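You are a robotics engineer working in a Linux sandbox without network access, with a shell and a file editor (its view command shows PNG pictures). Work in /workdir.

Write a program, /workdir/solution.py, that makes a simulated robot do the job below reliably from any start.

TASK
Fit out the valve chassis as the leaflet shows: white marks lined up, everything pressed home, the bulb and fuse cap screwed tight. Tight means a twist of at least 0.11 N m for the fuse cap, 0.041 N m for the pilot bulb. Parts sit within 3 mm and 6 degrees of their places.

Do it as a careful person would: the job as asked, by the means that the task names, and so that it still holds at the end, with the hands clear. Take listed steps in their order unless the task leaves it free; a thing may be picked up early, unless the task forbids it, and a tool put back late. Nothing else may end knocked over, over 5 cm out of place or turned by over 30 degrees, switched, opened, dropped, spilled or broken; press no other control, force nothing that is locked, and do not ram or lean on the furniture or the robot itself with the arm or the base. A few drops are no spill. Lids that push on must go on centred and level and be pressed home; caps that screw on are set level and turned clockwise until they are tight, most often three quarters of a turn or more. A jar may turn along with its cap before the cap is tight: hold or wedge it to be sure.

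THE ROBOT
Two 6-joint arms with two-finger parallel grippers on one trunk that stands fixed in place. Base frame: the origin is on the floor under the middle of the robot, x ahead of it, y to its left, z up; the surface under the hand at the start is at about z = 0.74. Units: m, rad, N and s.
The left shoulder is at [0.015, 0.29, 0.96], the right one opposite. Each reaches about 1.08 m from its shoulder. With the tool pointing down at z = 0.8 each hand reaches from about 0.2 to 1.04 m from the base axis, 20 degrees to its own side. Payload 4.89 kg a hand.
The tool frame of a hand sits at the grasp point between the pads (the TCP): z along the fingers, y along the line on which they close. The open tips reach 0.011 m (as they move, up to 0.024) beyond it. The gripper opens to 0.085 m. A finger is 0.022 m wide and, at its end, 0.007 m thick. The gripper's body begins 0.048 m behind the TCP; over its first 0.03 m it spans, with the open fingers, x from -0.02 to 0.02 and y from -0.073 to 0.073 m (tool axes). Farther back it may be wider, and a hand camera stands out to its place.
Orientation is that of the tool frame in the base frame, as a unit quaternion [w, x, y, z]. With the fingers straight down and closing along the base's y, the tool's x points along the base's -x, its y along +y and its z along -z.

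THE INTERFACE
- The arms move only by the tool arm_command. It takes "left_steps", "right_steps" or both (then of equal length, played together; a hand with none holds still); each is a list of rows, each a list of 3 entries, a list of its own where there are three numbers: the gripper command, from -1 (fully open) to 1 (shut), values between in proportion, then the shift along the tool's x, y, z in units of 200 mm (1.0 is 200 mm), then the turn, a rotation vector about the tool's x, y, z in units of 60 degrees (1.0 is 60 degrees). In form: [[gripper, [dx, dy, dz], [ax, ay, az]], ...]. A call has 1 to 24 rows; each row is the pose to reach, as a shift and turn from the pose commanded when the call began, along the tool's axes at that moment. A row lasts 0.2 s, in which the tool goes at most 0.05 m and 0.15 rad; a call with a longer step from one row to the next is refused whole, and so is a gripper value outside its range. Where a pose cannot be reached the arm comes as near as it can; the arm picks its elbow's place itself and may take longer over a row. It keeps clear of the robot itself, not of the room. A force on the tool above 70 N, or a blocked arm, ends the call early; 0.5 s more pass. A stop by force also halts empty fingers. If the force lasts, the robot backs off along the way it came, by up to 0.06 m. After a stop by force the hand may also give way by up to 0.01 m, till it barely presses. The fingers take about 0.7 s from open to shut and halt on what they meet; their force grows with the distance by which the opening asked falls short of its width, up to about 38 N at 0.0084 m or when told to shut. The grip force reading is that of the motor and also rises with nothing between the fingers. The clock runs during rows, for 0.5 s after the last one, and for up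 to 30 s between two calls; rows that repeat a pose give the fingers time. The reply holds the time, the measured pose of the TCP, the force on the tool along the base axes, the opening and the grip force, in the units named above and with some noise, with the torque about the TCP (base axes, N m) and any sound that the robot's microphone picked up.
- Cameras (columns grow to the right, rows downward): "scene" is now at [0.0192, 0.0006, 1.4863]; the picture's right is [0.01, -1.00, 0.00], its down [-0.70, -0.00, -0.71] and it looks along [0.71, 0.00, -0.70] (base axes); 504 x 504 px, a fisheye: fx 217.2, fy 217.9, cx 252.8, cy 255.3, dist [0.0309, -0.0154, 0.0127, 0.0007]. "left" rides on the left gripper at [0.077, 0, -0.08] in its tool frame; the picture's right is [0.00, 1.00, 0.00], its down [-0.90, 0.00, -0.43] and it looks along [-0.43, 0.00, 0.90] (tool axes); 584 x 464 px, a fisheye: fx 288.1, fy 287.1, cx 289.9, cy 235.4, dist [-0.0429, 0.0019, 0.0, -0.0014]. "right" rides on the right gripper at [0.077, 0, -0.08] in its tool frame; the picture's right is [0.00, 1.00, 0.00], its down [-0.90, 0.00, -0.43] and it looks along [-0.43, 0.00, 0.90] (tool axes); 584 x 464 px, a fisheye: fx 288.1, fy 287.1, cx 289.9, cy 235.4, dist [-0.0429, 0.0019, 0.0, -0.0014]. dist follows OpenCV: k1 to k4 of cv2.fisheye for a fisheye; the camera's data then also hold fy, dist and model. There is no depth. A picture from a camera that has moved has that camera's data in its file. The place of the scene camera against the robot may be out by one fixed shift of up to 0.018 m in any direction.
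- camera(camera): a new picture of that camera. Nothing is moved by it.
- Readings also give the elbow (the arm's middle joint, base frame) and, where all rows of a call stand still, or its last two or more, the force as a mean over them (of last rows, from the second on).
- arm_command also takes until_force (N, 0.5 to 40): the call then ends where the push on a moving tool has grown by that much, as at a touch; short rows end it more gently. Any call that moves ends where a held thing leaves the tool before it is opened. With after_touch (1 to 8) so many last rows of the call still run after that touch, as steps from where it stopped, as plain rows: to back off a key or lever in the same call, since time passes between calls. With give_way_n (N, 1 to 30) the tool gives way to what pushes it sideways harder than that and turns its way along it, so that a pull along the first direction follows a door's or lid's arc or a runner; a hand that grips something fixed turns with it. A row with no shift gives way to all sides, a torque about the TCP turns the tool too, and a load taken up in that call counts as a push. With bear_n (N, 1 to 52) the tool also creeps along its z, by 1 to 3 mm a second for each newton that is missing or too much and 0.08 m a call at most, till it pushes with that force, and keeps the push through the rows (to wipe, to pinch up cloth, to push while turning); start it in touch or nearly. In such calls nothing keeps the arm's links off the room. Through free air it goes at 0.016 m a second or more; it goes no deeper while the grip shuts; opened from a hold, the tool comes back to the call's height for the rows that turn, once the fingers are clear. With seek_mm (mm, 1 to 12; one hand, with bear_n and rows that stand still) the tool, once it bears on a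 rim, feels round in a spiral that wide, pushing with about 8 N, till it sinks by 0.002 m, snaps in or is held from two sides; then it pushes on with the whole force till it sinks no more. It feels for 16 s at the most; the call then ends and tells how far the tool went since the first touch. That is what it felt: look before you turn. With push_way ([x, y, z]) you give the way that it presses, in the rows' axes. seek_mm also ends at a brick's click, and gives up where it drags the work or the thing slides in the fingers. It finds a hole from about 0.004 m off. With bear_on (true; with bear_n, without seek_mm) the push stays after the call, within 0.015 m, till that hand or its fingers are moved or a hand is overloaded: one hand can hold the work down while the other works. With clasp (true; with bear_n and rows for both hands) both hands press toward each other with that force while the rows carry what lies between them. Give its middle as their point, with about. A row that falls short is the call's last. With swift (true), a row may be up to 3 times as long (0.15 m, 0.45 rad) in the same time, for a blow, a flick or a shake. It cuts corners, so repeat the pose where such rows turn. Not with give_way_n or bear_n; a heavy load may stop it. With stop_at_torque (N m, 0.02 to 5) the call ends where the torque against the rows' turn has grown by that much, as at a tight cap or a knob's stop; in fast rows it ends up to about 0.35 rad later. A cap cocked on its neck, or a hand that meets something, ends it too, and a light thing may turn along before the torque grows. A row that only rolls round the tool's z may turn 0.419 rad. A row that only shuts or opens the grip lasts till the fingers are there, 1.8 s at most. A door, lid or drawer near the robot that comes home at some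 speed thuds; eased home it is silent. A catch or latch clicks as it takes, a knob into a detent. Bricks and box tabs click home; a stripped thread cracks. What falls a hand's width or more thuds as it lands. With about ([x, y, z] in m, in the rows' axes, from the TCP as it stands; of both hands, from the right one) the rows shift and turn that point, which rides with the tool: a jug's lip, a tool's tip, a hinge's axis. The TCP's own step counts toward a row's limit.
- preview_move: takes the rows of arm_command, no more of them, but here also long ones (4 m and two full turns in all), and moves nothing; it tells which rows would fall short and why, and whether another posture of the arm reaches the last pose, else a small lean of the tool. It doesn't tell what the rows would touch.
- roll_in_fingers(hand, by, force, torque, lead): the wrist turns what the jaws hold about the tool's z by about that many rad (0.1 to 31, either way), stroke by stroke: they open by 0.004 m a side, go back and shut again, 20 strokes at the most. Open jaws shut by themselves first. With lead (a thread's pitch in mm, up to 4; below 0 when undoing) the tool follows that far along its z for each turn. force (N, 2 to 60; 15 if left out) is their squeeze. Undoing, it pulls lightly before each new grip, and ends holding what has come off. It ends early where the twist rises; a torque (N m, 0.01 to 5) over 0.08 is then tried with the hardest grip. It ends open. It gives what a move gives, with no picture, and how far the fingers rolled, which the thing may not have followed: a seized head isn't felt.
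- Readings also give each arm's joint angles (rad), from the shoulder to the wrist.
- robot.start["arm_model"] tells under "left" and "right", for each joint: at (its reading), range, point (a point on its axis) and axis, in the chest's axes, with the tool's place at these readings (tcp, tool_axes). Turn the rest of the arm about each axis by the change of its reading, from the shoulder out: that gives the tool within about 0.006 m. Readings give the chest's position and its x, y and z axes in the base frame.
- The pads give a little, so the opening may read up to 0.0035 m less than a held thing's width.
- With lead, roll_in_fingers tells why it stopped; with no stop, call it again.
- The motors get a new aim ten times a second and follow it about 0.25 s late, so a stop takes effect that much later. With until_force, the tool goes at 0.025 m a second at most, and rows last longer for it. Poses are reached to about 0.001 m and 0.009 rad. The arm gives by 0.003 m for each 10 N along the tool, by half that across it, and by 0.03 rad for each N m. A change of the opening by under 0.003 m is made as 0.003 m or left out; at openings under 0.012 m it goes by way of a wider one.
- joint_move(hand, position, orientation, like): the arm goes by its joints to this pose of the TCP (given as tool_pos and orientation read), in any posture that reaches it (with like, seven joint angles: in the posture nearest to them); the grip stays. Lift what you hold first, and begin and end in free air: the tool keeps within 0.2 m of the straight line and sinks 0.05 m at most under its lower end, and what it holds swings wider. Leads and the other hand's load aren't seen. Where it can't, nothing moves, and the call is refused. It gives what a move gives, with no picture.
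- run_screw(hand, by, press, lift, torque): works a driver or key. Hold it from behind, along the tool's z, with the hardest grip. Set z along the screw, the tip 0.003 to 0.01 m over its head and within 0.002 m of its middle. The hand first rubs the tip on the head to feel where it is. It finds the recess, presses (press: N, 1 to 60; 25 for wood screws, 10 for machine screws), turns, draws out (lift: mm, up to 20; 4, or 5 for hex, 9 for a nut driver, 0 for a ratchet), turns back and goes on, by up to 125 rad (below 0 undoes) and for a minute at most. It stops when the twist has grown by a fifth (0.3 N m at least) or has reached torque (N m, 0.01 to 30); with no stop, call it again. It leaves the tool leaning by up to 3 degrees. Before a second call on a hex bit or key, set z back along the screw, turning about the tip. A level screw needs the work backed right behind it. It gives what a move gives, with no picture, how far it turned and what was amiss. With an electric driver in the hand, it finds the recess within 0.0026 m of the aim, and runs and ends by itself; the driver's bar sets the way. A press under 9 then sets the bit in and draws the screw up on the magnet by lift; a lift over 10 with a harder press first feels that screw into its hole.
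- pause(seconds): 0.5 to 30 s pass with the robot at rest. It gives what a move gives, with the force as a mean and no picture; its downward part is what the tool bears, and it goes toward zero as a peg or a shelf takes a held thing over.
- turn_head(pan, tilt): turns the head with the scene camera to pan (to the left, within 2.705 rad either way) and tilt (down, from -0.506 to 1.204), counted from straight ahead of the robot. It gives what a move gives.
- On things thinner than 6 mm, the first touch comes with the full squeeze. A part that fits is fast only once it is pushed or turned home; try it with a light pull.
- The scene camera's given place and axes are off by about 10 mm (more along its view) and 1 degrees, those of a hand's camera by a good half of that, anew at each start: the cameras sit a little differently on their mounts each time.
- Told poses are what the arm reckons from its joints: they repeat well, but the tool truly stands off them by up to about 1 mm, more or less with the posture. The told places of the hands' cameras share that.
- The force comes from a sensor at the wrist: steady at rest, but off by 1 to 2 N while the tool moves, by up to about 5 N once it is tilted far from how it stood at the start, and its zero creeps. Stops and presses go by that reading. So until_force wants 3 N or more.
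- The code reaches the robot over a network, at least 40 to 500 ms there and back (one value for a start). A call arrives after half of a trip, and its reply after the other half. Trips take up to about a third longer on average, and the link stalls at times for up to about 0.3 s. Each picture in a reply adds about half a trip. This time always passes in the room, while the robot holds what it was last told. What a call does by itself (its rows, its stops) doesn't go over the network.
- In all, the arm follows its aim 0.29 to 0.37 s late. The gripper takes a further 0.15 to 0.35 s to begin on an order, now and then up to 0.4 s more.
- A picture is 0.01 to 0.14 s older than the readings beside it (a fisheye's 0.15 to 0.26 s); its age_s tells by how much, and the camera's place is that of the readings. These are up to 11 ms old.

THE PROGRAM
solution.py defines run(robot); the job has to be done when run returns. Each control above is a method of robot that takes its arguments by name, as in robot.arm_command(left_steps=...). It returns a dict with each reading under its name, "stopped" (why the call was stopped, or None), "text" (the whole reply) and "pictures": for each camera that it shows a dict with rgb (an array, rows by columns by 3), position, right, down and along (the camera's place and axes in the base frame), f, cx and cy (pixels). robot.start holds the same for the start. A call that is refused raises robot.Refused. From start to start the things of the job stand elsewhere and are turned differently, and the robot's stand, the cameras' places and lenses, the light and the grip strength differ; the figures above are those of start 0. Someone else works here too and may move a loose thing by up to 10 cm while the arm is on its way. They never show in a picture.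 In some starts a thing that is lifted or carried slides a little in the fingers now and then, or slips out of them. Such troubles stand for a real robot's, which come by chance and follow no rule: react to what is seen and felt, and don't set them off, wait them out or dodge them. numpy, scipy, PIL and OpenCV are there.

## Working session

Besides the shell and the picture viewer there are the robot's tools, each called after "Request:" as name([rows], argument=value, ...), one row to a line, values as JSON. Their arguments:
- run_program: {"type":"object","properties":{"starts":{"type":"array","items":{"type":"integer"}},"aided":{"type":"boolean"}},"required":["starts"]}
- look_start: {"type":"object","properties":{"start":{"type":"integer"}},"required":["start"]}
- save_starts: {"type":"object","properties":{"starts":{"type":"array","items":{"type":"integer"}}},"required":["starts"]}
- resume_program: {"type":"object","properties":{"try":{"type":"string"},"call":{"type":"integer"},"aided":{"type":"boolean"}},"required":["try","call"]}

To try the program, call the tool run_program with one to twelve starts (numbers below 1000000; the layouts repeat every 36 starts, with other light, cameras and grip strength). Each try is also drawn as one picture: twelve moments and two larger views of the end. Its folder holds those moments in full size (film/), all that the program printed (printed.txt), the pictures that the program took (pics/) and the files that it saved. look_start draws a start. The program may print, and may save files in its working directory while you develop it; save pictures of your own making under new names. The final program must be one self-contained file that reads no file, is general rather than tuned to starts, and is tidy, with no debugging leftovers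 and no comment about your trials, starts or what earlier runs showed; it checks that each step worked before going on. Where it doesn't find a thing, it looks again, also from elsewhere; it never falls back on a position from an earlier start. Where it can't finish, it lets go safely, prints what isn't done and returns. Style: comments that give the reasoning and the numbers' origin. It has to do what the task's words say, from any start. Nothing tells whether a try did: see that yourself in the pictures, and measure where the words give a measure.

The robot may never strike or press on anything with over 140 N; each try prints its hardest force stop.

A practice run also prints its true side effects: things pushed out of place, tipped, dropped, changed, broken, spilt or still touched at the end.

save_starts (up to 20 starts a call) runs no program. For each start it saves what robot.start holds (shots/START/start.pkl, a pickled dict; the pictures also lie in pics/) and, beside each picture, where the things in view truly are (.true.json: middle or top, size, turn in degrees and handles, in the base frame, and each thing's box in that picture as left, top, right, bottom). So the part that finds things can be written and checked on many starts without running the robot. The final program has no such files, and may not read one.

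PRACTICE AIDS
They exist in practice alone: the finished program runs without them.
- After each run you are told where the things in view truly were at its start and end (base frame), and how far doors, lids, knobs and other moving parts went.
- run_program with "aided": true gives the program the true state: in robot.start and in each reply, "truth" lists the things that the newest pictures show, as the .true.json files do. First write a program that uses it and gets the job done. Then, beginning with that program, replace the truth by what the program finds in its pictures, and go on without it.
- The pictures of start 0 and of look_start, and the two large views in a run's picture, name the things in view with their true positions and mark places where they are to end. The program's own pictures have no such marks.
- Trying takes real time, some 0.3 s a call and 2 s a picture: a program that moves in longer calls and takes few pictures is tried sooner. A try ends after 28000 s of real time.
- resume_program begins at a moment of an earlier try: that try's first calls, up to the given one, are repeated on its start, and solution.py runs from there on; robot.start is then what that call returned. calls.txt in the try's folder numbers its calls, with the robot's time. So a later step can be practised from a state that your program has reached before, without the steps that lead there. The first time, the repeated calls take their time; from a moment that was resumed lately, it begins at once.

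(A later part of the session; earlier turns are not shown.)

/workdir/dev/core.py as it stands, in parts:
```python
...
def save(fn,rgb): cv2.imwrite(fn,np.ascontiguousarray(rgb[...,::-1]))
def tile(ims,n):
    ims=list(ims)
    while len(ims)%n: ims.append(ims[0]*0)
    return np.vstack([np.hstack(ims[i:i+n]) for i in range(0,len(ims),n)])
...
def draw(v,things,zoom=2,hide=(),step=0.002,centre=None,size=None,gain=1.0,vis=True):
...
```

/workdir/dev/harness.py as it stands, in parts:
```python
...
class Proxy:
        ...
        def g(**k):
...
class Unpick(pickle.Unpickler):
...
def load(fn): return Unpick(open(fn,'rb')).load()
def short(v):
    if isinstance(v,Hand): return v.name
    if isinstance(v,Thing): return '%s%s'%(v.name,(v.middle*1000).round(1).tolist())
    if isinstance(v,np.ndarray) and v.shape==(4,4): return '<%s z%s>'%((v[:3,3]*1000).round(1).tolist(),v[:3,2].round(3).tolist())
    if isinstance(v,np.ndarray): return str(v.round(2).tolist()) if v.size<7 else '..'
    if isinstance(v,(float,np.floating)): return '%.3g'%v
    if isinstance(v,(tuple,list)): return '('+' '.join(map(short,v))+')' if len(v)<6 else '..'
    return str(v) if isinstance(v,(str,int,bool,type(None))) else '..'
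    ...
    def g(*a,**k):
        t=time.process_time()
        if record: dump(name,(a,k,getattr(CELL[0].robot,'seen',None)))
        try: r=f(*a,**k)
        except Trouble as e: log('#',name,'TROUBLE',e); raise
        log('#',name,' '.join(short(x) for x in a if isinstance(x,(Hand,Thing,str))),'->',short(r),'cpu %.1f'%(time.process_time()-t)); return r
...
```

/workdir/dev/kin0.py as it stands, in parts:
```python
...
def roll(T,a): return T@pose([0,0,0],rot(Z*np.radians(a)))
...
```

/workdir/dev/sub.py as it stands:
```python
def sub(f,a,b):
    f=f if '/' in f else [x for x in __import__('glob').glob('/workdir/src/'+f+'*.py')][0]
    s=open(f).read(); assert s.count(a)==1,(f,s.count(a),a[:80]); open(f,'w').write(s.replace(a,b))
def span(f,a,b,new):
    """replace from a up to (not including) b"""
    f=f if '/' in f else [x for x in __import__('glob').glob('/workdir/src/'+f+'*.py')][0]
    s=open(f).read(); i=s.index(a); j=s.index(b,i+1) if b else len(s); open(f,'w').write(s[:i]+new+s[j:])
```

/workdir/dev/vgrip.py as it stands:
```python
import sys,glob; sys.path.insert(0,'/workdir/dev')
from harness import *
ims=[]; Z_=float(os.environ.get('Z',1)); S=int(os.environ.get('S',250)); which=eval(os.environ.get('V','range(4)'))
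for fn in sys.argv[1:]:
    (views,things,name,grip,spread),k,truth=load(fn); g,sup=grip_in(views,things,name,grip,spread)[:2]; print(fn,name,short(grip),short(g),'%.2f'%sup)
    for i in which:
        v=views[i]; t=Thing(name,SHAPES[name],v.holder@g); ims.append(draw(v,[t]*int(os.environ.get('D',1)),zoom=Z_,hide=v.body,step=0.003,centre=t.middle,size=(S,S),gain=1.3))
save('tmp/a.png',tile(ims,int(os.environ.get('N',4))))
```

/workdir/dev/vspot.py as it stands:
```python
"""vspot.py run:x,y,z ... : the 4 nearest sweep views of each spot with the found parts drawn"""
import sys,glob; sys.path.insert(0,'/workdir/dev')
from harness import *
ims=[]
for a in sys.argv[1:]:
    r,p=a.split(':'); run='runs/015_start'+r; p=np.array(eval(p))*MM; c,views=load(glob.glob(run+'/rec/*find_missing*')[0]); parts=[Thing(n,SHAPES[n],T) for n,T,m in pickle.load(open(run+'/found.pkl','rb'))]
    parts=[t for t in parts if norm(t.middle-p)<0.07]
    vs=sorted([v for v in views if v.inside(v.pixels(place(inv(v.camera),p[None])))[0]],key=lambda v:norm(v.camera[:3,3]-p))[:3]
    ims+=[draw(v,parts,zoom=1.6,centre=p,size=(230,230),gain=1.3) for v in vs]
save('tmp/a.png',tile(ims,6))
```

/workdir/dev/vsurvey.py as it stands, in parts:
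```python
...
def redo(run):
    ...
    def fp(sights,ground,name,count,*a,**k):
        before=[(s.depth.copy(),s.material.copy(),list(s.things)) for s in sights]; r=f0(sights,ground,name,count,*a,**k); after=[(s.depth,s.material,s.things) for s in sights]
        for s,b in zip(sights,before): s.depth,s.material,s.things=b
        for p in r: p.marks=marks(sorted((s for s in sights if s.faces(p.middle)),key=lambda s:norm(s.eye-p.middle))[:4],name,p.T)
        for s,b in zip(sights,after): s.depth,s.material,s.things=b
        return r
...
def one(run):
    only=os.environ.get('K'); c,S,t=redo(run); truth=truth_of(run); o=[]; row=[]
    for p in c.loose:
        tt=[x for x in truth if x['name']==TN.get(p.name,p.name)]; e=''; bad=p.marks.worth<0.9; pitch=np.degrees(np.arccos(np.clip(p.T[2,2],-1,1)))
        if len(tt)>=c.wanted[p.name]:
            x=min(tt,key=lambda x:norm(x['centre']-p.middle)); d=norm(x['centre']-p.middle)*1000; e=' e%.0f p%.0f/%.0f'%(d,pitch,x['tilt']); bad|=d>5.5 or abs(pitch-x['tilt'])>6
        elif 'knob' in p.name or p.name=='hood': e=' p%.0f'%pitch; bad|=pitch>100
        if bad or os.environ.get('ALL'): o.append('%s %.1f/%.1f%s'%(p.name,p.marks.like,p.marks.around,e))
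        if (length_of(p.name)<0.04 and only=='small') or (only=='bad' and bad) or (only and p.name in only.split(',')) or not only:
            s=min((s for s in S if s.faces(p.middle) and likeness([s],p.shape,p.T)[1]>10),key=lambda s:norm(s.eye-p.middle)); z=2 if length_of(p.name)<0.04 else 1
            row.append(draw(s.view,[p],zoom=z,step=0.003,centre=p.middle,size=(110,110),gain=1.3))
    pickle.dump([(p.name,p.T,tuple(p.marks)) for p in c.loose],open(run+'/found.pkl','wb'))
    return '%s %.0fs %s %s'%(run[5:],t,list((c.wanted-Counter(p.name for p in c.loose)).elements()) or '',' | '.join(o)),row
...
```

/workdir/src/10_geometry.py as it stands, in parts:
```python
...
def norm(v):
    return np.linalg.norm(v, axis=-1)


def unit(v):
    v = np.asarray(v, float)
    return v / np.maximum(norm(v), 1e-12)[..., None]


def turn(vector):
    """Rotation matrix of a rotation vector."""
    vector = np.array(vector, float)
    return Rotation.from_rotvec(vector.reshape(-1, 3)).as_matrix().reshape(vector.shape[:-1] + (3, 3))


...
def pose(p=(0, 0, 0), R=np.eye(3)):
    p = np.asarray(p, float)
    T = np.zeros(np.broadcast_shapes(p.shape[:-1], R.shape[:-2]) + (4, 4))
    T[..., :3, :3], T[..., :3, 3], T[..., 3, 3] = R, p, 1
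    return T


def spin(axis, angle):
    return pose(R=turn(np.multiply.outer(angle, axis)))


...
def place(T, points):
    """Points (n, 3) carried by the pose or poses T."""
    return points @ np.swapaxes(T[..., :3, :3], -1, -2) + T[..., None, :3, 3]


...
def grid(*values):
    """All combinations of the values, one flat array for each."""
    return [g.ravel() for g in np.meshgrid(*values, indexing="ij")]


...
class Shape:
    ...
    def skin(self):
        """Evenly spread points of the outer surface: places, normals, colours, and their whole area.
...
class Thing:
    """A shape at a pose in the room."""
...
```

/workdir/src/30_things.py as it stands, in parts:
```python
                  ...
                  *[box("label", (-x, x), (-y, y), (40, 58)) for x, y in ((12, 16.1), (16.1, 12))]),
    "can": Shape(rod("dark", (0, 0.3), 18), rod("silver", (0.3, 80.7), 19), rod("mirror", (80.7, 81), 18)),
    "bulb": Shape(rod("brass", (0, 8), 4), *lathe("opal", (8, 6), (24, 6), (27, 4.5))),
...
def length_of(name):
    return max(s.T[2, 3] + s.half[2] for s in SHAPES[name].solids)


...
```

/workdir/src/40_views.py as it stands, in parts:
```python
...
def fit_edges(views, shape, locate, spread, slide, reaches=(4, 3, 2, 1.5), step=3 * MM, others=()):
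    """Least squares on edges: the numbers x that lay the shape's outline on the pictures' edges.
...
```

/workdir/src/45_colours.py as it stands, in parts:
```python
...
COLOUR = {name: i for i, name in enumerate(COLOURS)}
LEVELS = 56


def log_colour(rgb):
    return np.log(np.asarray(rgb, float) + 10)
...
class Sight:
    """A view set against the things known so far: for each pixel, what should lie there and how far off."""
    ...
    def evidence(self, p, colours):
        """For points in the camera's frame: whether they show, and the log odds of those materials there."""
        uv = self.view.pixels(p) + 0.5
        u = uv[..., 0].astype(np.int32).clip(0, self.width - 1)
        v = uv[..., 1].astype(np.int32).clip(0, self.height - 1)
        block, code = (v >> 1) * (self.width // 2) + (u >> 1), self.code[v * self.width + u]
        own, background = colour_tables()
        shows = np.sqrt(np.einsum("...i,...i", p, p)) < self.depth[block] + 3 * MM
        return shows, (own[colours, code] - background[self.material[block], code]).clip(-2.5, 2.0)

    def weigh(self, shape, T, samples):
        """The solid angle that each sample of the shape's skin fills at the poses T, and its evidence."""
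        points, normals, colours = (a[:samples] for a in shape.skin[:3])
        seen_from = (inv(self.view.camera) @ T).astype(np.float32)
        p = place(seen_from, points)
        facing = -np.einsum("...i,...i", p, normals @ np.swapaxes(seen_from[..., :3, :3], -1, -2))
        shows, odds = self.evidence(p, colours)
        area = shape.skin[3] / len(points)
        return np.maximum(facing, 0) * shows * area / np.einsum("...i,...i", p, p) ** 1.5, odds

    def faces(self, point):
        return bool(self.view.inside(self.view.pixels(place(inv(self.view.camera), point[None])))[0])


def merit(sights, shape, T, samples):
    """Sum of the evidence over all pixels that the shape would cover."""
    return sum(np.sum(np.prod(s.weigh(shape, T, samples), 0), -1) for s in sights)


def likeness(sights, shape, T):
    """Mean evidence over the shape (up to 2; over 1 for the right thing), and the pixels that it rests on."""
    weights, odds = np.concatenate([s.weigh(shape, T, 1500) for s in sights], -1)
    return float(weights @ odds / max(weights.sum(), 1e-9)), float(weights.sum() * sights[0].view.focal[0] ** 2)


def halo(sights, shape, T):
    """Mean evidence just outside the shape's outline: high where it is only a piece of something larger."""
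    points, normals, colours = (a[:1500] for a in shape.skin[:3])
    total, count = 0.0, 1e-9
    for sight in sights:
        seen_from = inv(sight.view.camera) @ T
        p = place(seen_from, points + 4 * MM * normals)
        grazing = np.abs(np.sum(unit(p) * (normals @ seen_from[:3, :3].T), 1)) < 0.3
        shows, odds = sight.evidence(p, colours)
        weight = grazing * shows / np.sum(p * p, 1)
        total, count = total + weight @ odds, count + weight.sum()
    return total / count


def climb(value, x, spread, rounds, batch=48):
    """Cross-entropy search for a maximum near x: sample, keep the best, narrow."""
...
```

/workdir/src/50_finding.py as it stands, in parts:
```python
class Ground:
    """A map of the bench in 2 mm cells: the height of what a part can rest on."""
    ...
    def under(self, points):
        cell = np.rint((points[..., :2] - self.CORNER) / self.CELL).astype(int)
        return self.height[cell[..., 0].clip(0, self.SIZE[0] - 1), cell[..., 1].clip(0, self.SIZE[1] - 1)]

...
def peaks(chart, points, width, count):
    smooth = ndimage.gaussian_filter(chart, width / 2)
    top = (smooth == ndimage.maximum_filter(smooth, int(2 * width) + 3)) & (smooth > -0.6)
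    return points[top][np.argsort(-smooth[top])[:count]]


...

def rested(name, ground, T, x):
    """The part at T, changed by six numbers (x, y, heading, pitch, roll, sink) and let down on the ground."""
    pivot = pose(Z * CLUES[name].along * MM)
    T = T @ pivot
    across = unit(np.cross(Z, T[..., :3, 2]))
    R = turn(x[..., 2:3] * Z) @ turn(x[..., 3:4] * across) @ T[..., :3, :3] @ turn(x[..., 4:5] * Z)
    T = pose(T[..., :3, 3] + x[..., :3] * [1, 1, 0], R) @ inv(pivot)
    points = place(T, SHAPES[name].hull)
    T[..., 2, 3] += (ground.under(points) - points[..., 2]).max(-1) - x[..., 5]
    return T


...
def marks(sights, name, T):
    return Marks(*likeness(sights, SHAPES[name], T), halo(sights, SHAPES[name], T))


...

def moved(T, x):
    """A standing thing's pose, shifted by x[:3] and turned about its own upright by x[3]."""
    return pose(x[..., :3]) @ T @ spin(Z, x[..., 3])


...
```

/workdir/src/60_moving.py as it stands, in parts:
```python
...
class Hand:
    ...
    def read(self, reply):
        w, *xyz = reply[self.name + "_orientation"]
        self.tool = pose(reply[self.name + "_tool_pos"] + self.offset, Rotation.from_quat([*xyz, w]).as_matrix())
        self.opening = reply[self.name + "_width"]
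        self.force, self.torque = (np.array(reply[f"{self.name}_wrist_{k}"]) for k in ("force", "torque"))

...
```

```bash
cd /workdir; export OMP_NUM_THREADS=1 OPENBLAS_NUM_THREADS=1; python3 - <<'E'
import sys; sys.path.insert(0,'dev')
from sub import *
span('50','def rested(','def moved(','''def swung(name, T, x):
    """The part at T, shifted by x[:3] and turned about its clue by a heading, a pitch and a roll."""
    pivot = pose(Z * CLUES[name].along * MM)
    T = T @ pivot
    across = unit(np.cross(Z, T[..., :3, 2] + 1e-9 * X))
    R = turn(x[..., 3:4] * Z) @ turn(x[..., 4:5] * across) @ T[..., :3, :3] @ turn(x[..., 5:6] * Z)
    return pose(T[..., :3, 3] + x[..., :3], R) @ inv(pivot)


def headroom(name, ground, T):
    """How far the part could be let down before it meets the ground."""
    points = place(T, SHAPES[name].hull)
    return (points[..., 2] - ground.under(points)).min(-1)


def rested(name, ground, T):
    return pose(np.multiply.outer(-headroom(name, ground, T), Z)) @ T


def lies_plainly(name, ground, T):
    """Whether the part stands on an end, or lies flat on the ground, rather than leaning on something."""
    return abs(T[2, 2]) > 0.99 or abs(T[2, 2]) < 0.12 and abs(headroom(name, ground, T)) < 3 * MM


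def adjusted(sights, ground, name, T, scale, samples, plainly):
    """The pose near T whose colours fit the sights best; if plainly, one that lies low on the ground."""
    shape, tilted = SHAPES[name], abs(T[2, 2]) < 0.99
    reach, centre = (CLUES[name].radius / 4 + 1) * MM, np.array([[0, 0, 0.45 * length_of(name)]])
    spread = scale * np.array([reach, reach, reach * (not plainly), 0.2, 0.15, 0.15 * (name == "coil")])
    spread[3:5] *= [tilted or name == "coil", tilted or not plainly]

    def poses(x):
        # What stands keeps its height: it may stand in a hole.
        return rested(name, ground, swung(name, T, x)) if plainly and tilted else swung(name, T, x)

    def value(x):
        # Things come to lie with their weight low: each 0.4 mm of height costs a hundredth of the merit.
        at = poses(x)
        worth = merit(sights, shape, at, samples)
        return worth - plainly * np.abs(worth).max() * place(at, centre)[:, 0, 2] / 0.04

    return poses(climb(value, np.zeros(6), spread, 5 if plainly else 7, 36))


class Find(NamedTuple):
    """A part's pose, with what speaks for it."""
    T: np.ndarray
    like: float  # see likeness
    pixels: float
    around: float  # see halo
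    support: float  # the share of its outline that lies on edges
    plainly: bool

    @property
    def worth(self):
        return self.like - 0.7 * max(self.around + 0.5, 0)

    def rank(self, name):
        radius = CLUES[name].radius
        if self.worth < 0.5 or self.pixels < 8 * radius:
            return 0.0
        return ((self.like - 0.4 * self.around) * min(self.pixels, 400 * radius) ** 0.25
                * (0.3 + self.support) * (1.0 if self.plainly else 0.85))


def weighed(sights, name, T, support=0.0, plainly=True):
    return Find(T, *likeness(sights, SHAPES[name], T), halo(sights, SHAPES[name], T), support, plainly)


def sharpened(sights, ground, name, T):
    """The pose near T that fits the part's edges; T itself where they are unclear."""
    plainly, pivot = lies_plainly(name, ground, T), pose(Z * length_of(name) / 2)

    def changed(x):
        return pose(x[:3] + (T @ pivot)[:3, 3], turn(x[3:]) @ T[:3, :3]) @ inv(pivot)

    tilt = 0.1 if not plainly else 0.02 if abs(T[2, 2]) < 0.99 else 1e-3
    near = [t for t in sights[0].things if t.name not in ("bench", "hand", "link") and t.gap(T[:3, 3], 0.15) < 0.15]
    fit = fit_edges([s.view for s in sights], SHAPES[name], lambda x, view: (view.camera, changed(x)),
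                    [1.5 * MM, 1.5 * MM, (0.2 if plainly else 1.5) * MM, tilt, tilt, 0.05], 1, (4, 2.5, 1.5), 2 * MM, near)
    support = fit.support.mean()
    return weighed(sights, name, changed(fit.x) if support > 0.4 else T, support, plainly)


def finds_at(sights, ground, name, spot):
    """The likely poses of a part whose clue is at the spot."""
    shape, clue, finds = SHAPES[name], CLUES[name], []

    def attitudes(pitches):
        pitch, heading = grid(pitches, np.arange(0, 360, 22.5))
        return pose(spot) @ spin(Z, heading * DEG) @ spin(Y, pitch * DEG) @ pose(-Z * clue.along * MM)

    plain = rested(name, ground, attitudes([90, 0, 180]))
    if name == "fuse":
        plain[32:] = pose(-Z * 0.012) @ plain[16:32]  # it comes standing in a well of its board, 12 mm deep
    leaning = np.concatenate([pose(Z * lift) @ attitudes([30, 50, 70, 110, 130]) for lift in (0, 0.01)])
    for tries, plainly in ((plain, True), (leaning, False)):
        values, along = merit(sights, shape, tries, 200), tries[:, :3, 2]
        for _ in range(3):
            best = values.argmax()
            values[along @ along[best] > 0.6] = -np.inf
            T = adjusted(sights, ground, name, tries[best], 1, 200, plainly)
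            if likeness(sights, shape, T)[0] < 0.3:
                break
            finds.append(sharpened(sights, ground, name, adjusted(sights, ground, name, T, 0.4, 600, plainly)))
    return finds


def nearest(sights, spot):
    return sorted((s for s in sights if s.faces(spot)), key=lambda s: norm(s.eye - spot))[:4]


def has_room(name, T, things):
    """Two things can't be in one place. The board is left out, as its wells aren't in its shape."""
    points = place(T, SHAPES[name].skin[0][:200])
    return not any(np.mean(t.gap(points, 0.0) < -3 * MM) > 0.05 for t in things if t.name != "board")


def find_parts(sights, ground, name, count, near=None):
    """Up to count parts of this kind. Each is entered in the sights, so that nothing is found twice."""
    size = CLUES[name].radius * MM
    every = 1 if size < 8 * MM else 2
    chart, points = ground.chart(sights, CLUES[name].colours, max(size, 5 * MM), every, near)
    spots = [(spot, nearest(sights, spot)) for spot in peaks(chart, points, size / (every * ground.CELL), 3 * count + 3)]
    finds = [(find, facing) for spot, facing in spots if facing for find in finds_at(facing, ground, name, spot)]
    found = []
    while len(found) < count:
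        finds = [(weighed(facing, name, find.T, find.support, find.plainly), facing) for find, facing in finds
                 if has_room(name, find.T, facing[0].things)]
        ranks = [find.rank(name) for find, _ in finds]
        if max(ranks, default=0) <= 0:
            break
        found.append(Thing(name, SHAPES[name], finds.pop(np.argmax(ranks))[0].T))
        for sight in sights:
            sight.add(found[-1], 1.5 * MM)
    return found


''')
sub('30','''rod("mirror", (80.7, 81), 18)),''','''rod("mirror", (80.7, 81), 18),
                 rod("dark", (81, 81.1), 5.5, rims=(False, True))),''')
s=open('dev/vsurvey.py').read()
s=s.replace("p.marks=marks(sorted((s for s in sights if s.faces(p.middle)),key=lambda s:norm(s.eye-p.middle))[:4],name,p.T)","p.marks=sharpened(nearest(sights,p.middle),ground,name,p.T)").replace("tuple(p.marks)","tuple(p.marks)[1:]").replace("'%s %.1f/%.1f%s'%(p.name,p.marks.like,p.marks.around,e)","'%s %.1f/%.1f/%.2f%s'%(p.name,p.marks.like,p.marks.around,p.marks.support,e)")
open('dev/vsurvey.py','w').write(s)
E
K=bad python3 dev/vsurvey.py runs/015_start[0-24-9]
```

```text
015_start0 25s  
015_start1 23s  
015_start2 23s  fuse cap 1.0/-2.1/0.78 e0 p180/0
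015_start4 21s  fuse cap 1.4/-2.0/0.75 e1 p180/0 | fuse 2.0/0.1/0.67 e36 p71/0
015_start5 27s ['small valve'] bulb 1.4/-2.5/0.69 e1 p81/90 | fuse cap 1.6/-2.4/0.90 e1 p180/0
015_start6 24s  
015_start7 24s  
015_start8 24s  can 1.6/-1.3/0.74 e1 p71/110 | can 1.6/0.4/0.22 e26 p90/90 | fuse cap 1.8/-1.0/0.81 e1 p180/0
015_start9 30s  output valve 1.5/-0.5/0.44 e6 p99/91 | fuse cap 1.6/-2.2/0.75 e1 p180/0
```

```bash
cd /workdir; export OMP_NUM_THREADS=1 OPENBLAS_NUM_THREADS=1; python3 - <<'E'
import sys; sys.path.insert(0,'dev')
from sub import *
span('50','    spots = [(spot, nearest','def moved(','''    spots = [(spot, nearest(sights, spot)) for spot in peaks(chart, points, size / (every * ground.CELL), 3 * count + 4)]
    best, found = [None] * len(spots), []
    while len(found) < count:
        # A part just found changes what is left to explain around it.
        for i, (spot, facing) in enumerate(spots):
            if facing and (not found or found[-1].gap(spot, 1.0) < length_of(name)):
                best[i] = best_at(facing, ground, name, spot)
        find = max(filter(None, best), key=lambda find: find.rank(name), default=None)
        if find is None:
            break
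        best = [None if other is find else other for other in best]
        found.append(Thing(name, SHAPES[name], find.T))
        for sight in sights:
            sight.add(found[-1], 1.5 * MM)
    return found


''')
sub('50','''def finds_at(sights, ground, name, spot):
    """The likely poses of a part whose clue is at the spot."""''','''def best_at(sights, ground, name, spot):
    """The likeliest pose of a part whose clue is at the spot, or None."""''')
sub('50','''0.4, 600, plainly)))
    return finds
''','''0.4, 600, plainly)))
    finds = [find for find in finds if find.rank(name) > 0 and has_room(name, find.T, sights[0].things)]
    return max(finds, key=lambda find: find.rank(name), default=None)
''')
E
python3 - <<'E'
import sys,glob; sys.path.insert(0,'dev')
from harness import *
c,views=load(glob.glob('runs/015_start5/rec/*find_missing*')[0]); g=Ground(c.things); S=[Sight(v,c.things) for v in views]; name='small valve'
chart,points=g.chart(S,'yellow',0.014,2); print((peaks(chart,points,3.5,13)*1000).round())
p=np.array([667,222,771])*MM; f=nearest(S,p)
sh=SHAPES[name]; mid=pose(-Z*length_of(name)/2)
def P(x): return pose(p+x[...,:3])@spin(Z,x[...,3])@spin(Y,45*DEG+x[...,4])@mid
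hs=np.zeros((24,5)); hs[:,3]=np.arange(24)*15*DEG; x=hs[merit(f,sh,P(hs),600).argmax()]
x=climb(lambda x:merit(f,sh,P(x),800),x,[.002,.002,.002,.1,.1],10); T=P(x); F=sharpened(f,g,name,T); print(short(T),short(F.T),F[1:],has_room(name,F.T,c.things),[x for x in json.load(open(glob.glob('shots/5/pics/*scene*.true.json')[0])) if x['centre'][2]>0.77][-1:])
save('tmp/a.png',tile([draw(s.view,[Thing(name,sh,F.T)],zoom=2,centre=p,size=(260,260),gain=1.3) for s in f],4))
E
```

```text
[[ 550.  118.  754.]
 [ 858.  362.  754.]
 [ 734.  226.  754.]
 [ 754.  498.  754.]
 [ 862. -230.  754.]
 [ 694. -282.  770.]
 [ 574. -150.  754.]
 [ 666.  238.  754.]]Traceback (most recent call last):
  File "<stdin>", line 9, in <module>
TypeError: string indices must be integers, not 'str'
```

```bash
cd /workdir; export OMP_NUM_THREADS=1 OPENBLAS_NUM_THREADS=1; python3 - <<'E'
import sys,glob; sys.path.insert(0,'dev')
from harness import *
c,views=load(glob.glob('runs/015_start5/rec/*find_missing*')[0]); g=Ground(c.things); S=[Sight(v,c.things) for v in views]; name='small valve'
p=np.array([667,222,771])*MM; f=nearest(S,p)
sh=SHAPES[name]; mid=pose(-Z*length_of(name)/2)
def P(x): return pose(p+x[...,:3])@spin(Z,x[...,3])@spin(Y,45*DEG+x[...,4])@mid
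hs=np.zeros((24,5)); hs[:,3]=np.arange(24)*15*DEG; x=hs[merit(f,sh,P(hs),600).argmax()]
x=climb(lambda x:merit(f,sh,P(x),800),x,[.002,.002,.002,.1,.1],10); T=P(x); F=sharpened(f,g,name,T); print(short(T),short(F.T),F[1:],has_room(name,F.T,c.things))
for i in range(4):
    B=best_at(f,g,name,np.array([666,238,754])*MM); print(B and (short(B.T),B[1:]))
print([x for x in load(glob.glob('runs/015_start5/rec/*close*')[0])[1] if x['name']==name][-1])
save('tmp/a.png',tile([draw(s.view,[Thing(name,sh,F.T)],zoom=2,centre=p,size=(260,260),gain=1.3) for s in f],4))
E
```

```text
<[658.7, 239.0, 740.2] z[0.336, -0.53, 0.779]> <[658.7, 239.0, 740.2] z[0.336, -0.53, 0.779]> (0.717710325832112, 7389.427221325433, np.float64(-0.2946676917720631), np.float64(0.3670114539504441), np.False_) True
None
None
None
None
{'name': 'small valve', 'centre': [0.667, 0.222, 0.771], 'size': [0.029, 0.029, 0.076], 'yaw': -84.0, 'tilt': 39, 'foot_top_z': [0.733, 0.81]}
```

View /workdir/tmp/a.png

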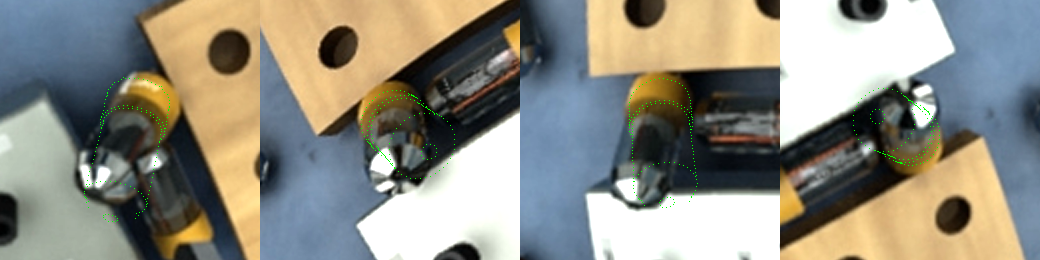

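```bash
cd /workdir; export OMP_NUM_THREADS=1 OPENBLAS_NUM_THREADS=1; python3 - <<'E'
import sys; sys.path.insert(0,'dev')
from sub import *
sub('45','''LEVELS = 56
''','''LEVELS = 56
# The most that a pixel can tell against a material: little, if it shows what is behind or around it.
DOUBT = np.array([{"glass": -0.5, "mirror": -0.3, "pins": -1.0}.get(name, -2.5) for name in COLOURS], np.float32)
''')
sub('45',".clip(-2.5, 2.0)",".clip(DOUBT[colours], 2.0)")
sub('45',"        weight = grazing * shows / np.sum(p * p, 1)","        weight = grazing * shows * (DOUBT[colours] < -2) / np.sum(p * p, 1)")
E
K=bad python3 dev/vsurvey.py runs/015_start[0-24-9]
```

```text
015_start0 28s  output valve 1.5/-0.9/0.34 e6 p91/91 | output valve 1.7/0.9/0.51 e1 p92/91 | bulb 1.3/-2.5/0.64 e1 p97/90
015_start1 25s  
015_start2 28s  fuse cap 1.0/-2.2/0.78 e0 p180/0
015_start4 24s  fuse cap 1.4/-2.0/0.75 e1 p180/0 | fuse 2.0/0.1/0.67 e36 p73/0
015_start5 31s ['small valve'] bulb 1.4/-2.5/0.69 e1 p83/90
015_start6 27s  fuse cap 1.8/-2.0/0.83 e1 p7/0
015_start7 27s  
015_start8 26s  can 1.5/0.2/0.23 e25 p89/90 | fuse cap 1.8/-1.0/0.81 e1 p180/0
015_start9 29s  output valve 1.6/0.8/0.57 e3 p90/91
```

```bash
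cd /workdir; export OMP_NUM_THREADS=1 OPENBLAS_NUM_THREADS=1; python3 - <<'E'
import sys; sys.path.insert(0,'dev')
from sub import *
sub('45',".clip(DOUBT[colours], 2.0)",".clip(-2.5, 2.0)")
sub('45',"        weight = grazing * shows * (DOUBT[colours] < -2) / np.sum(p * p, 1)","        weight = grazing * shows / np.sum(p * p, 1)")
sub('45',"p, p) ** 1.5, odds\n","p, p) ** 1.5, np.maximum(odds, DOUBT[colours])\n")
E
python3 - <<'E'
import sys,glob; sys.path.insert(0,'dev')
from harness import *
ims=[]
for r,name,p in ((5,'small valve',(666,238,754)),(8,'can',(608,-529,759)),(4,'fuse',(590,-307,761))):
    run='runs/015_start%d'%r; c,views=load(glob.glob(run+'/rec/*find_missing*')[0]); g=Ground(c.things); p=np.array(p)*MM
    F=[Thing(n,SHAPES[n],T) for n,T,m in pickle.load(open(run+'/found.pkl','rb'))]; bad=[t for t in F if t.name==name and norm(t.middle-p)<0.04]
    f=nearest([Sight(v,c.things+[t for t in F if t not in bad]) for v in views],p)
    old=core.sharpened
    def sh(*a):
        x=old(*a); print('  ',short(x.T),short(list(x[1:5])),x.plainly,'%.1f'%x.rank(name),has_room(name,x.T,f[0].things)); return x
    core.sharpened=sh; print(r); B=best_at(f,g,name,p); core.sharpened=old
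    ims+=[draw(s.view,bad+([Thing(name,SHAPES[name],B.T)] if B else []),zoom=2,centre=p,size=(230,230),gain=1.3) for s in f[:2]]
save('tmp/a.png',tile(ims,6))
E
```

```text
5
   <[642.9, 243.9, 753.8] z[0.823, -0.567, 0.033]> (0.508 8.06e+03 -0.261 0.428) True 0.0 True
   <[662.5, 253.9, 746.4] z[0.143, -0.932, 0.333]> (1.07 7.25e+03 -0.599 0.407) False 6.8 False
   <[665.1, 260.8, 751.4] z[-0.013, -0.998, 0.06]> (1.06 6.96e+03 -0.796 0.431) False 7.4 False
   <[651.4, 227.7, 748.3] z[0.946, 0.315, -0.075]> (0.72 5.47e+03 -0.465 0.342) False 4.3 False
8
   <[581.9, -498.2, 758.9] z[0.661, -0.75, -0.002]> (1.43 1.12e+04 -1.44 0.739) True 19.5 True
   <[635.4, -559.0, 758.7] z[-0.66, 0.751, 0.006]> (1.43 1.12e+04 -1.52 0.764) True 20.2 True
   <[603.7, -522.6, 740.0] z[0.0, 0.0, 1.0]> (0.561 9.45e+03 -0.0594 0.263) True 0.0 True
   <[581.8, -498.5, 757.7] z[0.662, -0.75, 0.003]> (1.46 1.12e+04 -1.43 0.905) False 19.4 True
   <[635.3, -559.1, 758.0] z[-0.661, 0.75, -0.001]> (1.45 1.12e+04 -1.51 0.925) False 19.9 True
   <[582.1, -497.9, 760.4] z[0.659, -0.752, -0.018]> (1.43 1.13e+04 -1.46 0.62) True 17.3 True
4
   <[590.7, -306.3, 743.9] z[0.0, 0.0, 1.0]> (1.9 373 -1.78 0.734) True 11.9 True
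   <[589.3, -304.9, 747.0] z[0.056, -0.063, 0.996]> (1.79 422 -1.98 0.458) True 8.9 True
   <[589.8, -303.6, 746.4] z[0.032, -0.094, 0.995]> (1.69 420 -1.99 0.449) True 8.4 True
   <[591.2, -308.5, 788.8] z[-0.032, 0.103, -0.994]> (1.1 555 -1.96 0.357) True 6.0 True
```

```bash
cd /workdir; export OMP_NUM_THREADS=1 OPENBLAS_NUM_THREADS=1; python3 - <<'E'
import sys; sys.path.insert(0,'dev')
from sub import *
span('50','def find_parts(','def moved(','''def find_parts(sights, ground, name, count, near=None):
    """Up to count parts of this kind. Each is entered in the sights, so that nothing is found twice."""
    size = CLUES[name].radius * MM
    every, found, best = 1 if size < 8 * MM else 2, [], {}
    while len(found) < count:
        for lift in (size, 0.018) if name == "fuse" else (size,):
            chart, points = ground.chart(sights, CLUES[name].colours, lift, every, near)
            for spot in peaks(chart, points, size / (every * ground.CELL), 2 * (count - len(found)) + 4):
                if tuple(spot) not in best and nearest(sights, spot):
                    best[tuple(spot)] = best_at(nearest(sights, spot), ground, name, spot)
        find = max(filter(None, best.values()), key=lambda find: find.rank(name), default=None)
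        if find is None:
            break
        found.append(Thing(name, SHAPES[name], find.T))
        for sight in sights:
            sight.add(found[-1], 1.5 * MM)
        # A part just found changes what is left to explain around it.
        best = {spot: find for spot, find in best.items() if found[-1].gap(np.array(spot), 1.0) > length_of(name)}
    return found


''')
span('50','    def attitudes(pitches):','        for _ in range(3):','''    def attitudes(pitches, lifts=(0,)):
        pitch, heading, lift, along = grid(pitches, np.arange(0, 360, 22.5), lifts, [1, 0.6, 1.4])
        return (pose(spot + np.outer(lift, Z)) @ spin(Z, heading * DEG) @ spin(Y, pitch * DEG)
                @ pose(-np.outer(along * clue.along * MM, Z)))

    # The fuse comes standing in a well of its board, 12 mm deep.
    plain = rested(name, ground, attitudes([90, 0, 180]))
    if name == "fuse":
        plain = np.concatenate([plain[:96], pose(-Z * 0.012) @ plain[48:49]])
    for tries, plainly in ((plain, True), (attitudes([30, 50, 70, 110, 130], (0, 0.01)), False)):
        values, along = fitness(sights, ground, name, tries, 150, plainly), tries[:, :3, 2]
''')
span('50','def adjusted(','class Find','''def fitness(sights, ground, name, T, samples, plainly):
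    """The merit of each pose, less what speaks against a part's coming to rest so."""
    shape = SHAPES[name]
    worth = merit(sights, shape, T, samples)
    if plainly:
        # Things come to lie with their weight low: each 0.4 mm of height costs a hundredth of the merit.
        doubt = (T[:, 2, 3] + 0.45 * length_of(name) * T[:, 2, 2]) / 0.04 * (np.abs(T[:, 2, 2]) < 0.99).all()
    else:
        points = place(T, shape.skin[0][:100])
        doubt = 4 * np.mean(points[..., 2] < ground.under(points) - MM, 1)
    return worth - np.abs(worth).max() * doubt


def adjusted(sights, ground, name, T, scale, samples, plainly):
    """The pose near T whose colours fit the sights best; if plainly, one that lies low on the ground."""
    tilted, reach = abs(T[2, 2]) < 0.99, (CLUES[name].radius / 4 + 1) * MM
    spread = scale * np.array([reach, reach, reach * (not plainly), 0.2, 0.15, 0.15 * (name == "coil")])
    spread[3:5] *= [tilted or name == "coil", tilted or not plainly]

    def poses(x):
        # What stands keeps its height: it may stand in a hole.
        return rested(name, ground, swung(name, T, x)) if plainly and tilted else swung(name, T, x)

    return poses(climb(lambda x: fitness(sights, ground, name, poses(x), samples, plainly), np.zeros(6), spread,
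                       5 if plainly else 7, 36))


''')
E
K=bad python3 dev/vsurvey.py runs/015_start[0-24-9]
```

```text
015_start0 32s  bulb 1.4/-2.4/0.64 e1 p97/90 | fuse cap 1.8/-1.5/0.87 e0 p180/0
015_start1 29s  fuse cap 1.6/-2.2/0.81 e1 p180/0
015_start2 31s  can 1.3/-1.8/0.73 e1 p71/110 | fuse cap 1.0/-2.1/0.79 e0 p180/0
015_start4 28s  fuse cap 1.4/-2.0/0.74 e1 p180/0
015_start5 30s  small valve 0.9/-0.7/0.42 e6 p49/39
015_start6 30s  
015_start7 31s  fuse cap 1.5/-2.3/0.87 e1 p180/0
015_start8 30s  
015_start9 34s  coil 1.6/-1.3/0.40 e4 p25/36 | output valve 1.5/0.3/0.29 e8 p91/91 | fuse cap 1.6/-2.2/0.76 e1 p180/0
```

```bash
cd /workdir; export OMP_NUM_THREADS=1 OPENBLAS_NUM_THREADS=1
Z=1 S=200 D=0 N=8 python3 dev/vgrip.py runs/014_start1/rec/{0111,0126,0200,0213}_grip_in.pkl runs/014_start2/rec/0067_grip_in.pkl >/dev/null
```

```text
(no output)
```

View /workdir/tmp/a.png

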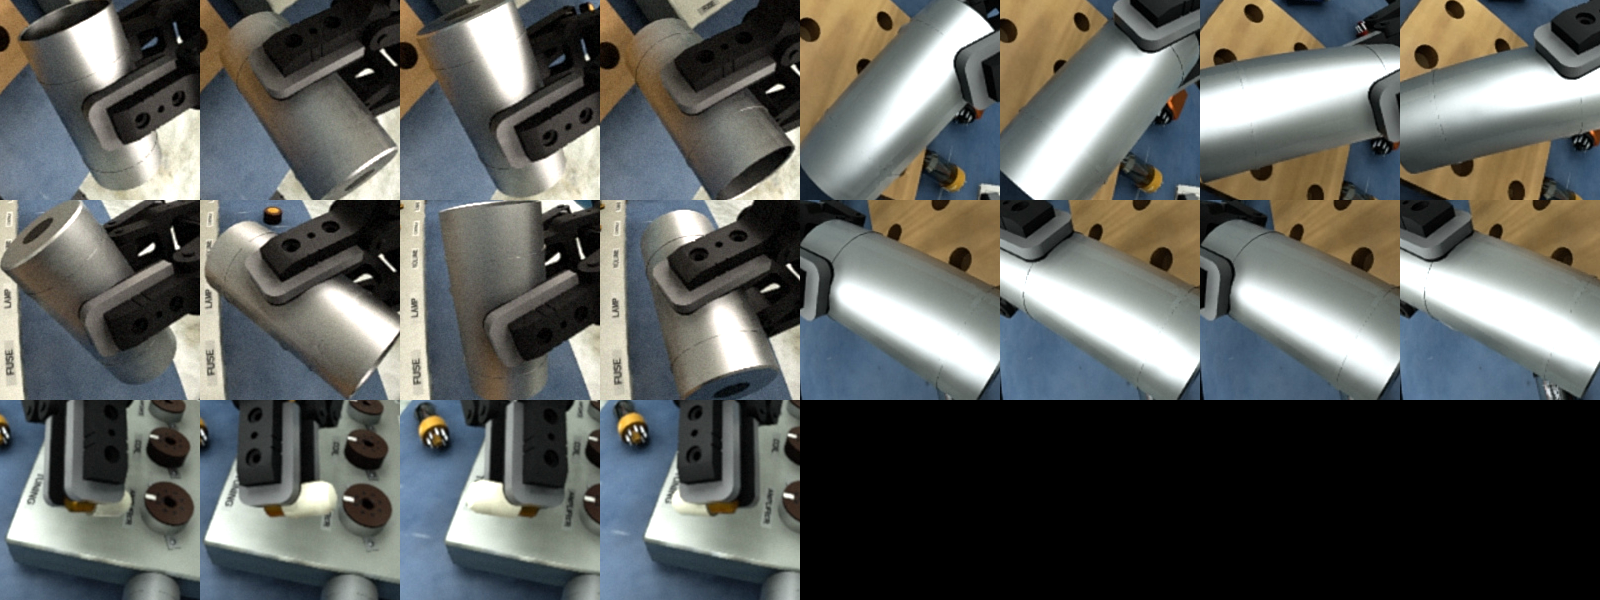

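```bash
cd /workdir; grep -v "^bear10\|^Trace\|^  " runs/014_start0/printed.txt | cut -c1-150; grep -v "^bear10\|^Trace\|^  " runs/014_start1/printed.txt | cut -c1-150 | head -24; python3 - <<'E'
import json,glob
o={}
for f in sorted(glob.glob('shots/*/pics/*.true.json')):
    t=json.load(open(f))
    for x in (t if isinstance(t,list) else t['things']):
        if x['name'] in('fuse cap','long fuse','pilot bulb'): o.setdefault(x['name'],{})[f.split('/')[1]]=x['tilt']
print({k:list(v.values()) for k,v in o.items()})
E
```

```text
survey 71.2 18 <[783.2, -70.1, 740.0] z[0.0, 0.0, 1.0]> -90.03
rectifier right lean 1 ([-0.1, 0.32, -0.11] 0.0186 0.804) F [-0.3 -0.7  0. ]
touch h12.1 F [-0.3 -0.7  0.6] Mz 0.020 w37.2  the force on the tool changed by as muc []
seek h3.4 F [0.3 0.  1.7] Mz 0.030 w37.2  it sank and bears again, or is held fro ['the right tool went since the first touch: [0.0025, -0.0018, -0.00
bear20 h2.1 F [-2.1 -1.7 19.8] Mz 0.030 w37.2  []
bear30 h-1.2 F [-8.9 -1.3 29.5] Mz 0.020 w37.2  ['heard: snap']
bear45 h-5.8 F [-9.8 -0.7 40.1] Mz 0.020 w37.2  []
[([0.851, -0.008, 0.833], -91.0, 3, [0.781, 0.886])] [ 0.849 -0.008] 189.3
capacitor right lean 0 ([0.51, -0.07, -0.2] 0.0473 0.862) F [ 0.  -1.2  0.1]
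touch h10.2 F [-0.2 -1.4 -0.3] Mz 0.040 w30.8  the force on the tool changed by as muc []
bear20 h4.8 F [-0.8 -1.5 18.4] Mz 0.070 w30.8  []
bear30 h0.1 F [-3.2 -1.  29. ] Mz 0.040 w30.8  ['heard: snap']
bear45 h-12.4 F [-6.3 -3.6 36.3] Mz 0.040 w30.8  []
[([0.85, -0.07, 0.823], -86.0, 1, [0.781, 0.865])] [ 0.849 -0.07 ] 284.9
output valve right lean 0 ([0.19, -0.34, -0.21] 0.0882 0.836) F [-0.2  0.   0.4]
touch h11.6 F [-1.2 -0.3  0. ] Mz 0.030 w28.8  the force on the tool changed by as muc []
bear20 h3.6 F [-2.7 -0.7 19.9] Mz 0.040 w28.8  []
bear30 h-0.5 F [-6.9 -2.2 30.3] Mz 0.030 w28.8  ['heard: snap']
bear45 h-2.9 F [-9.1 -2.6 42.8] Mz -0.070 w28.8  []
[([0.849, -0.194, 0.829], -87.0, 0, [0.781, 0.876])] [ 0.849 -0.194] 373.4
coil right lean 0 ([0.32, 0.25, -0.2] 0.0513 0.872) F [-0.2 -0.4  0.5]
touch h16.2 F [-0.3 -0.2  0.9] Mz 0.040 w32.1  the force on the tool changed by as muc []
seek h8.7 F [-0.2  0.   0.4] Mz 0.030 w32.1  it sank and bears again, or is held fro ['the right tool went since the first touch: [-0.0019, -0.0001, -
bear20 h7.4 F [-3.9 -1.7 19.2] Mz 0.030 w32.1  []
bear30 h2.1 F [-1.8 -2.6 28.5] Mz 0.030 w32.1  ['heard: snap']
bear45 h-8.5 F [-2.3 -3.5 36.2] Mz 0.060 w32.1  []
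[([0.783, -0.008, 0.819], -90.0, 0, [0.781, 0.857])] [ 0.783 -0.008] 464.4
survey 65.7 19 <[831.1, -120.8, 740.0] z[0.0, 0.0, 1.0]> -89.56
small valve right lean 1 ([-0.26, 0.13, -0.01] 0.0772 0.855) F [ 0.1 -0.2  0.1]
touch h9.8 F [ 0.  -0.4 -0.1] Mz 0.010 w25.5  the force on the tool changed by as muc []
bear20 h4.3 F [-4.  -1.5 19.6] Mz 0.010 w25.5  []
bear30 h-0.2 F [-7.7 -2.6 30.5] Mz 0.000 w25.5  ['heard: snap']
bear45 h-3.5 F [-7.1 -4.  42.9] Mz 0.000 w25.5  []
[([0.832, -0.121, 0.819], -91.0, 0, [0.781, 0.857])] [ 0.831 -0.121] 160.2
can left lean 20 ([-0.12, -0.58, 0.09] -0.0637 0.847) F [ 0.7 -1.  -0.7]
touch h1.5 F [ 0.2 -0.3  0.7] Mz -0.010 w37.6  the force on the tool changed by as muc []
bear20 h1.2 F [-0.5  0.8 18.4] Mz -0.040 w37.6  []
bear30 h-1.0 F [-2.7  3.3 29.8] Mz -0.090 w37.2  ['heard: snap']
bear45 h-27.6 F [-2.7 -0.1 29. ] Mz -0.070 w36.3  []
[([0.832, -0.121, 0.819], -91.0, 0, [0.781, 0.857]), ([0.831, -0.121, 0.927], 52.0, 0, [0.887, 0.968])] [ 0.831 -0.121] 254.4
small valve right lean 1 ([0.08, -0.32, 0.03] -0.0325 0.799) F [ 0.  -0.5 -0.3]
touch h11.2 F [0.  0.  0.1] Mz -0.010 w25.5  the force on the tool changed by as muc []
bear20 h4.8 F [-4.3 -0.6 18.5] Mz 0.000 w25.5  []
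bear30 h0.3 F [-8.1 -1.8 29.9] Mz 0.000 w25.5  ['heard: snap']
bear45 h-3.5 F [-10.4  -2.4  42.6] Mz -0.010 w25.5  []
[([0.832, -0.245, 0.819], -88.0, 0, [0.781, 0.857])] [ 0.832 -0.245] 349.2
can right lean 8 ([-0.01, 0.07, 0.43] -0.0412 0.926) F [ 0.   0.1 -0.3]
touch h1.4 F [ 0.1 -0.6  0.5] Mz 0.000 w37.6 : the force on the tool changed by as mu []
bear20 h0.7 F [-4.2 -0.9 19.5] Mz -0.050 w37.6  []
bear30 h-11.1 F [-5.2 -1.3 21.9] Mz -0.070 w37.6  ['heard: snap']
bear45 h-37.8 F [-11.5  -2.1  31.9] Mz -0.090 w37.6  []
{'long fuse': [0, 0, 0, 0, 0, 0, 0, 0, 0, 0, 0, 0, 0, 0, 0, 0, 0, 0, 0, 0], 'pilot bulb': [90, 90, 90, 90, 90, 90, 90, 90, 90, 90, 90, 90, 90, 90, 90, 90, 90, 90, 90], 'fuse cap': [0, 0, 0, 0, 0, 0, 0, 0, 0, 90, 0, 0, 0, 0, 0, 0, 0, 0, 0]}
```

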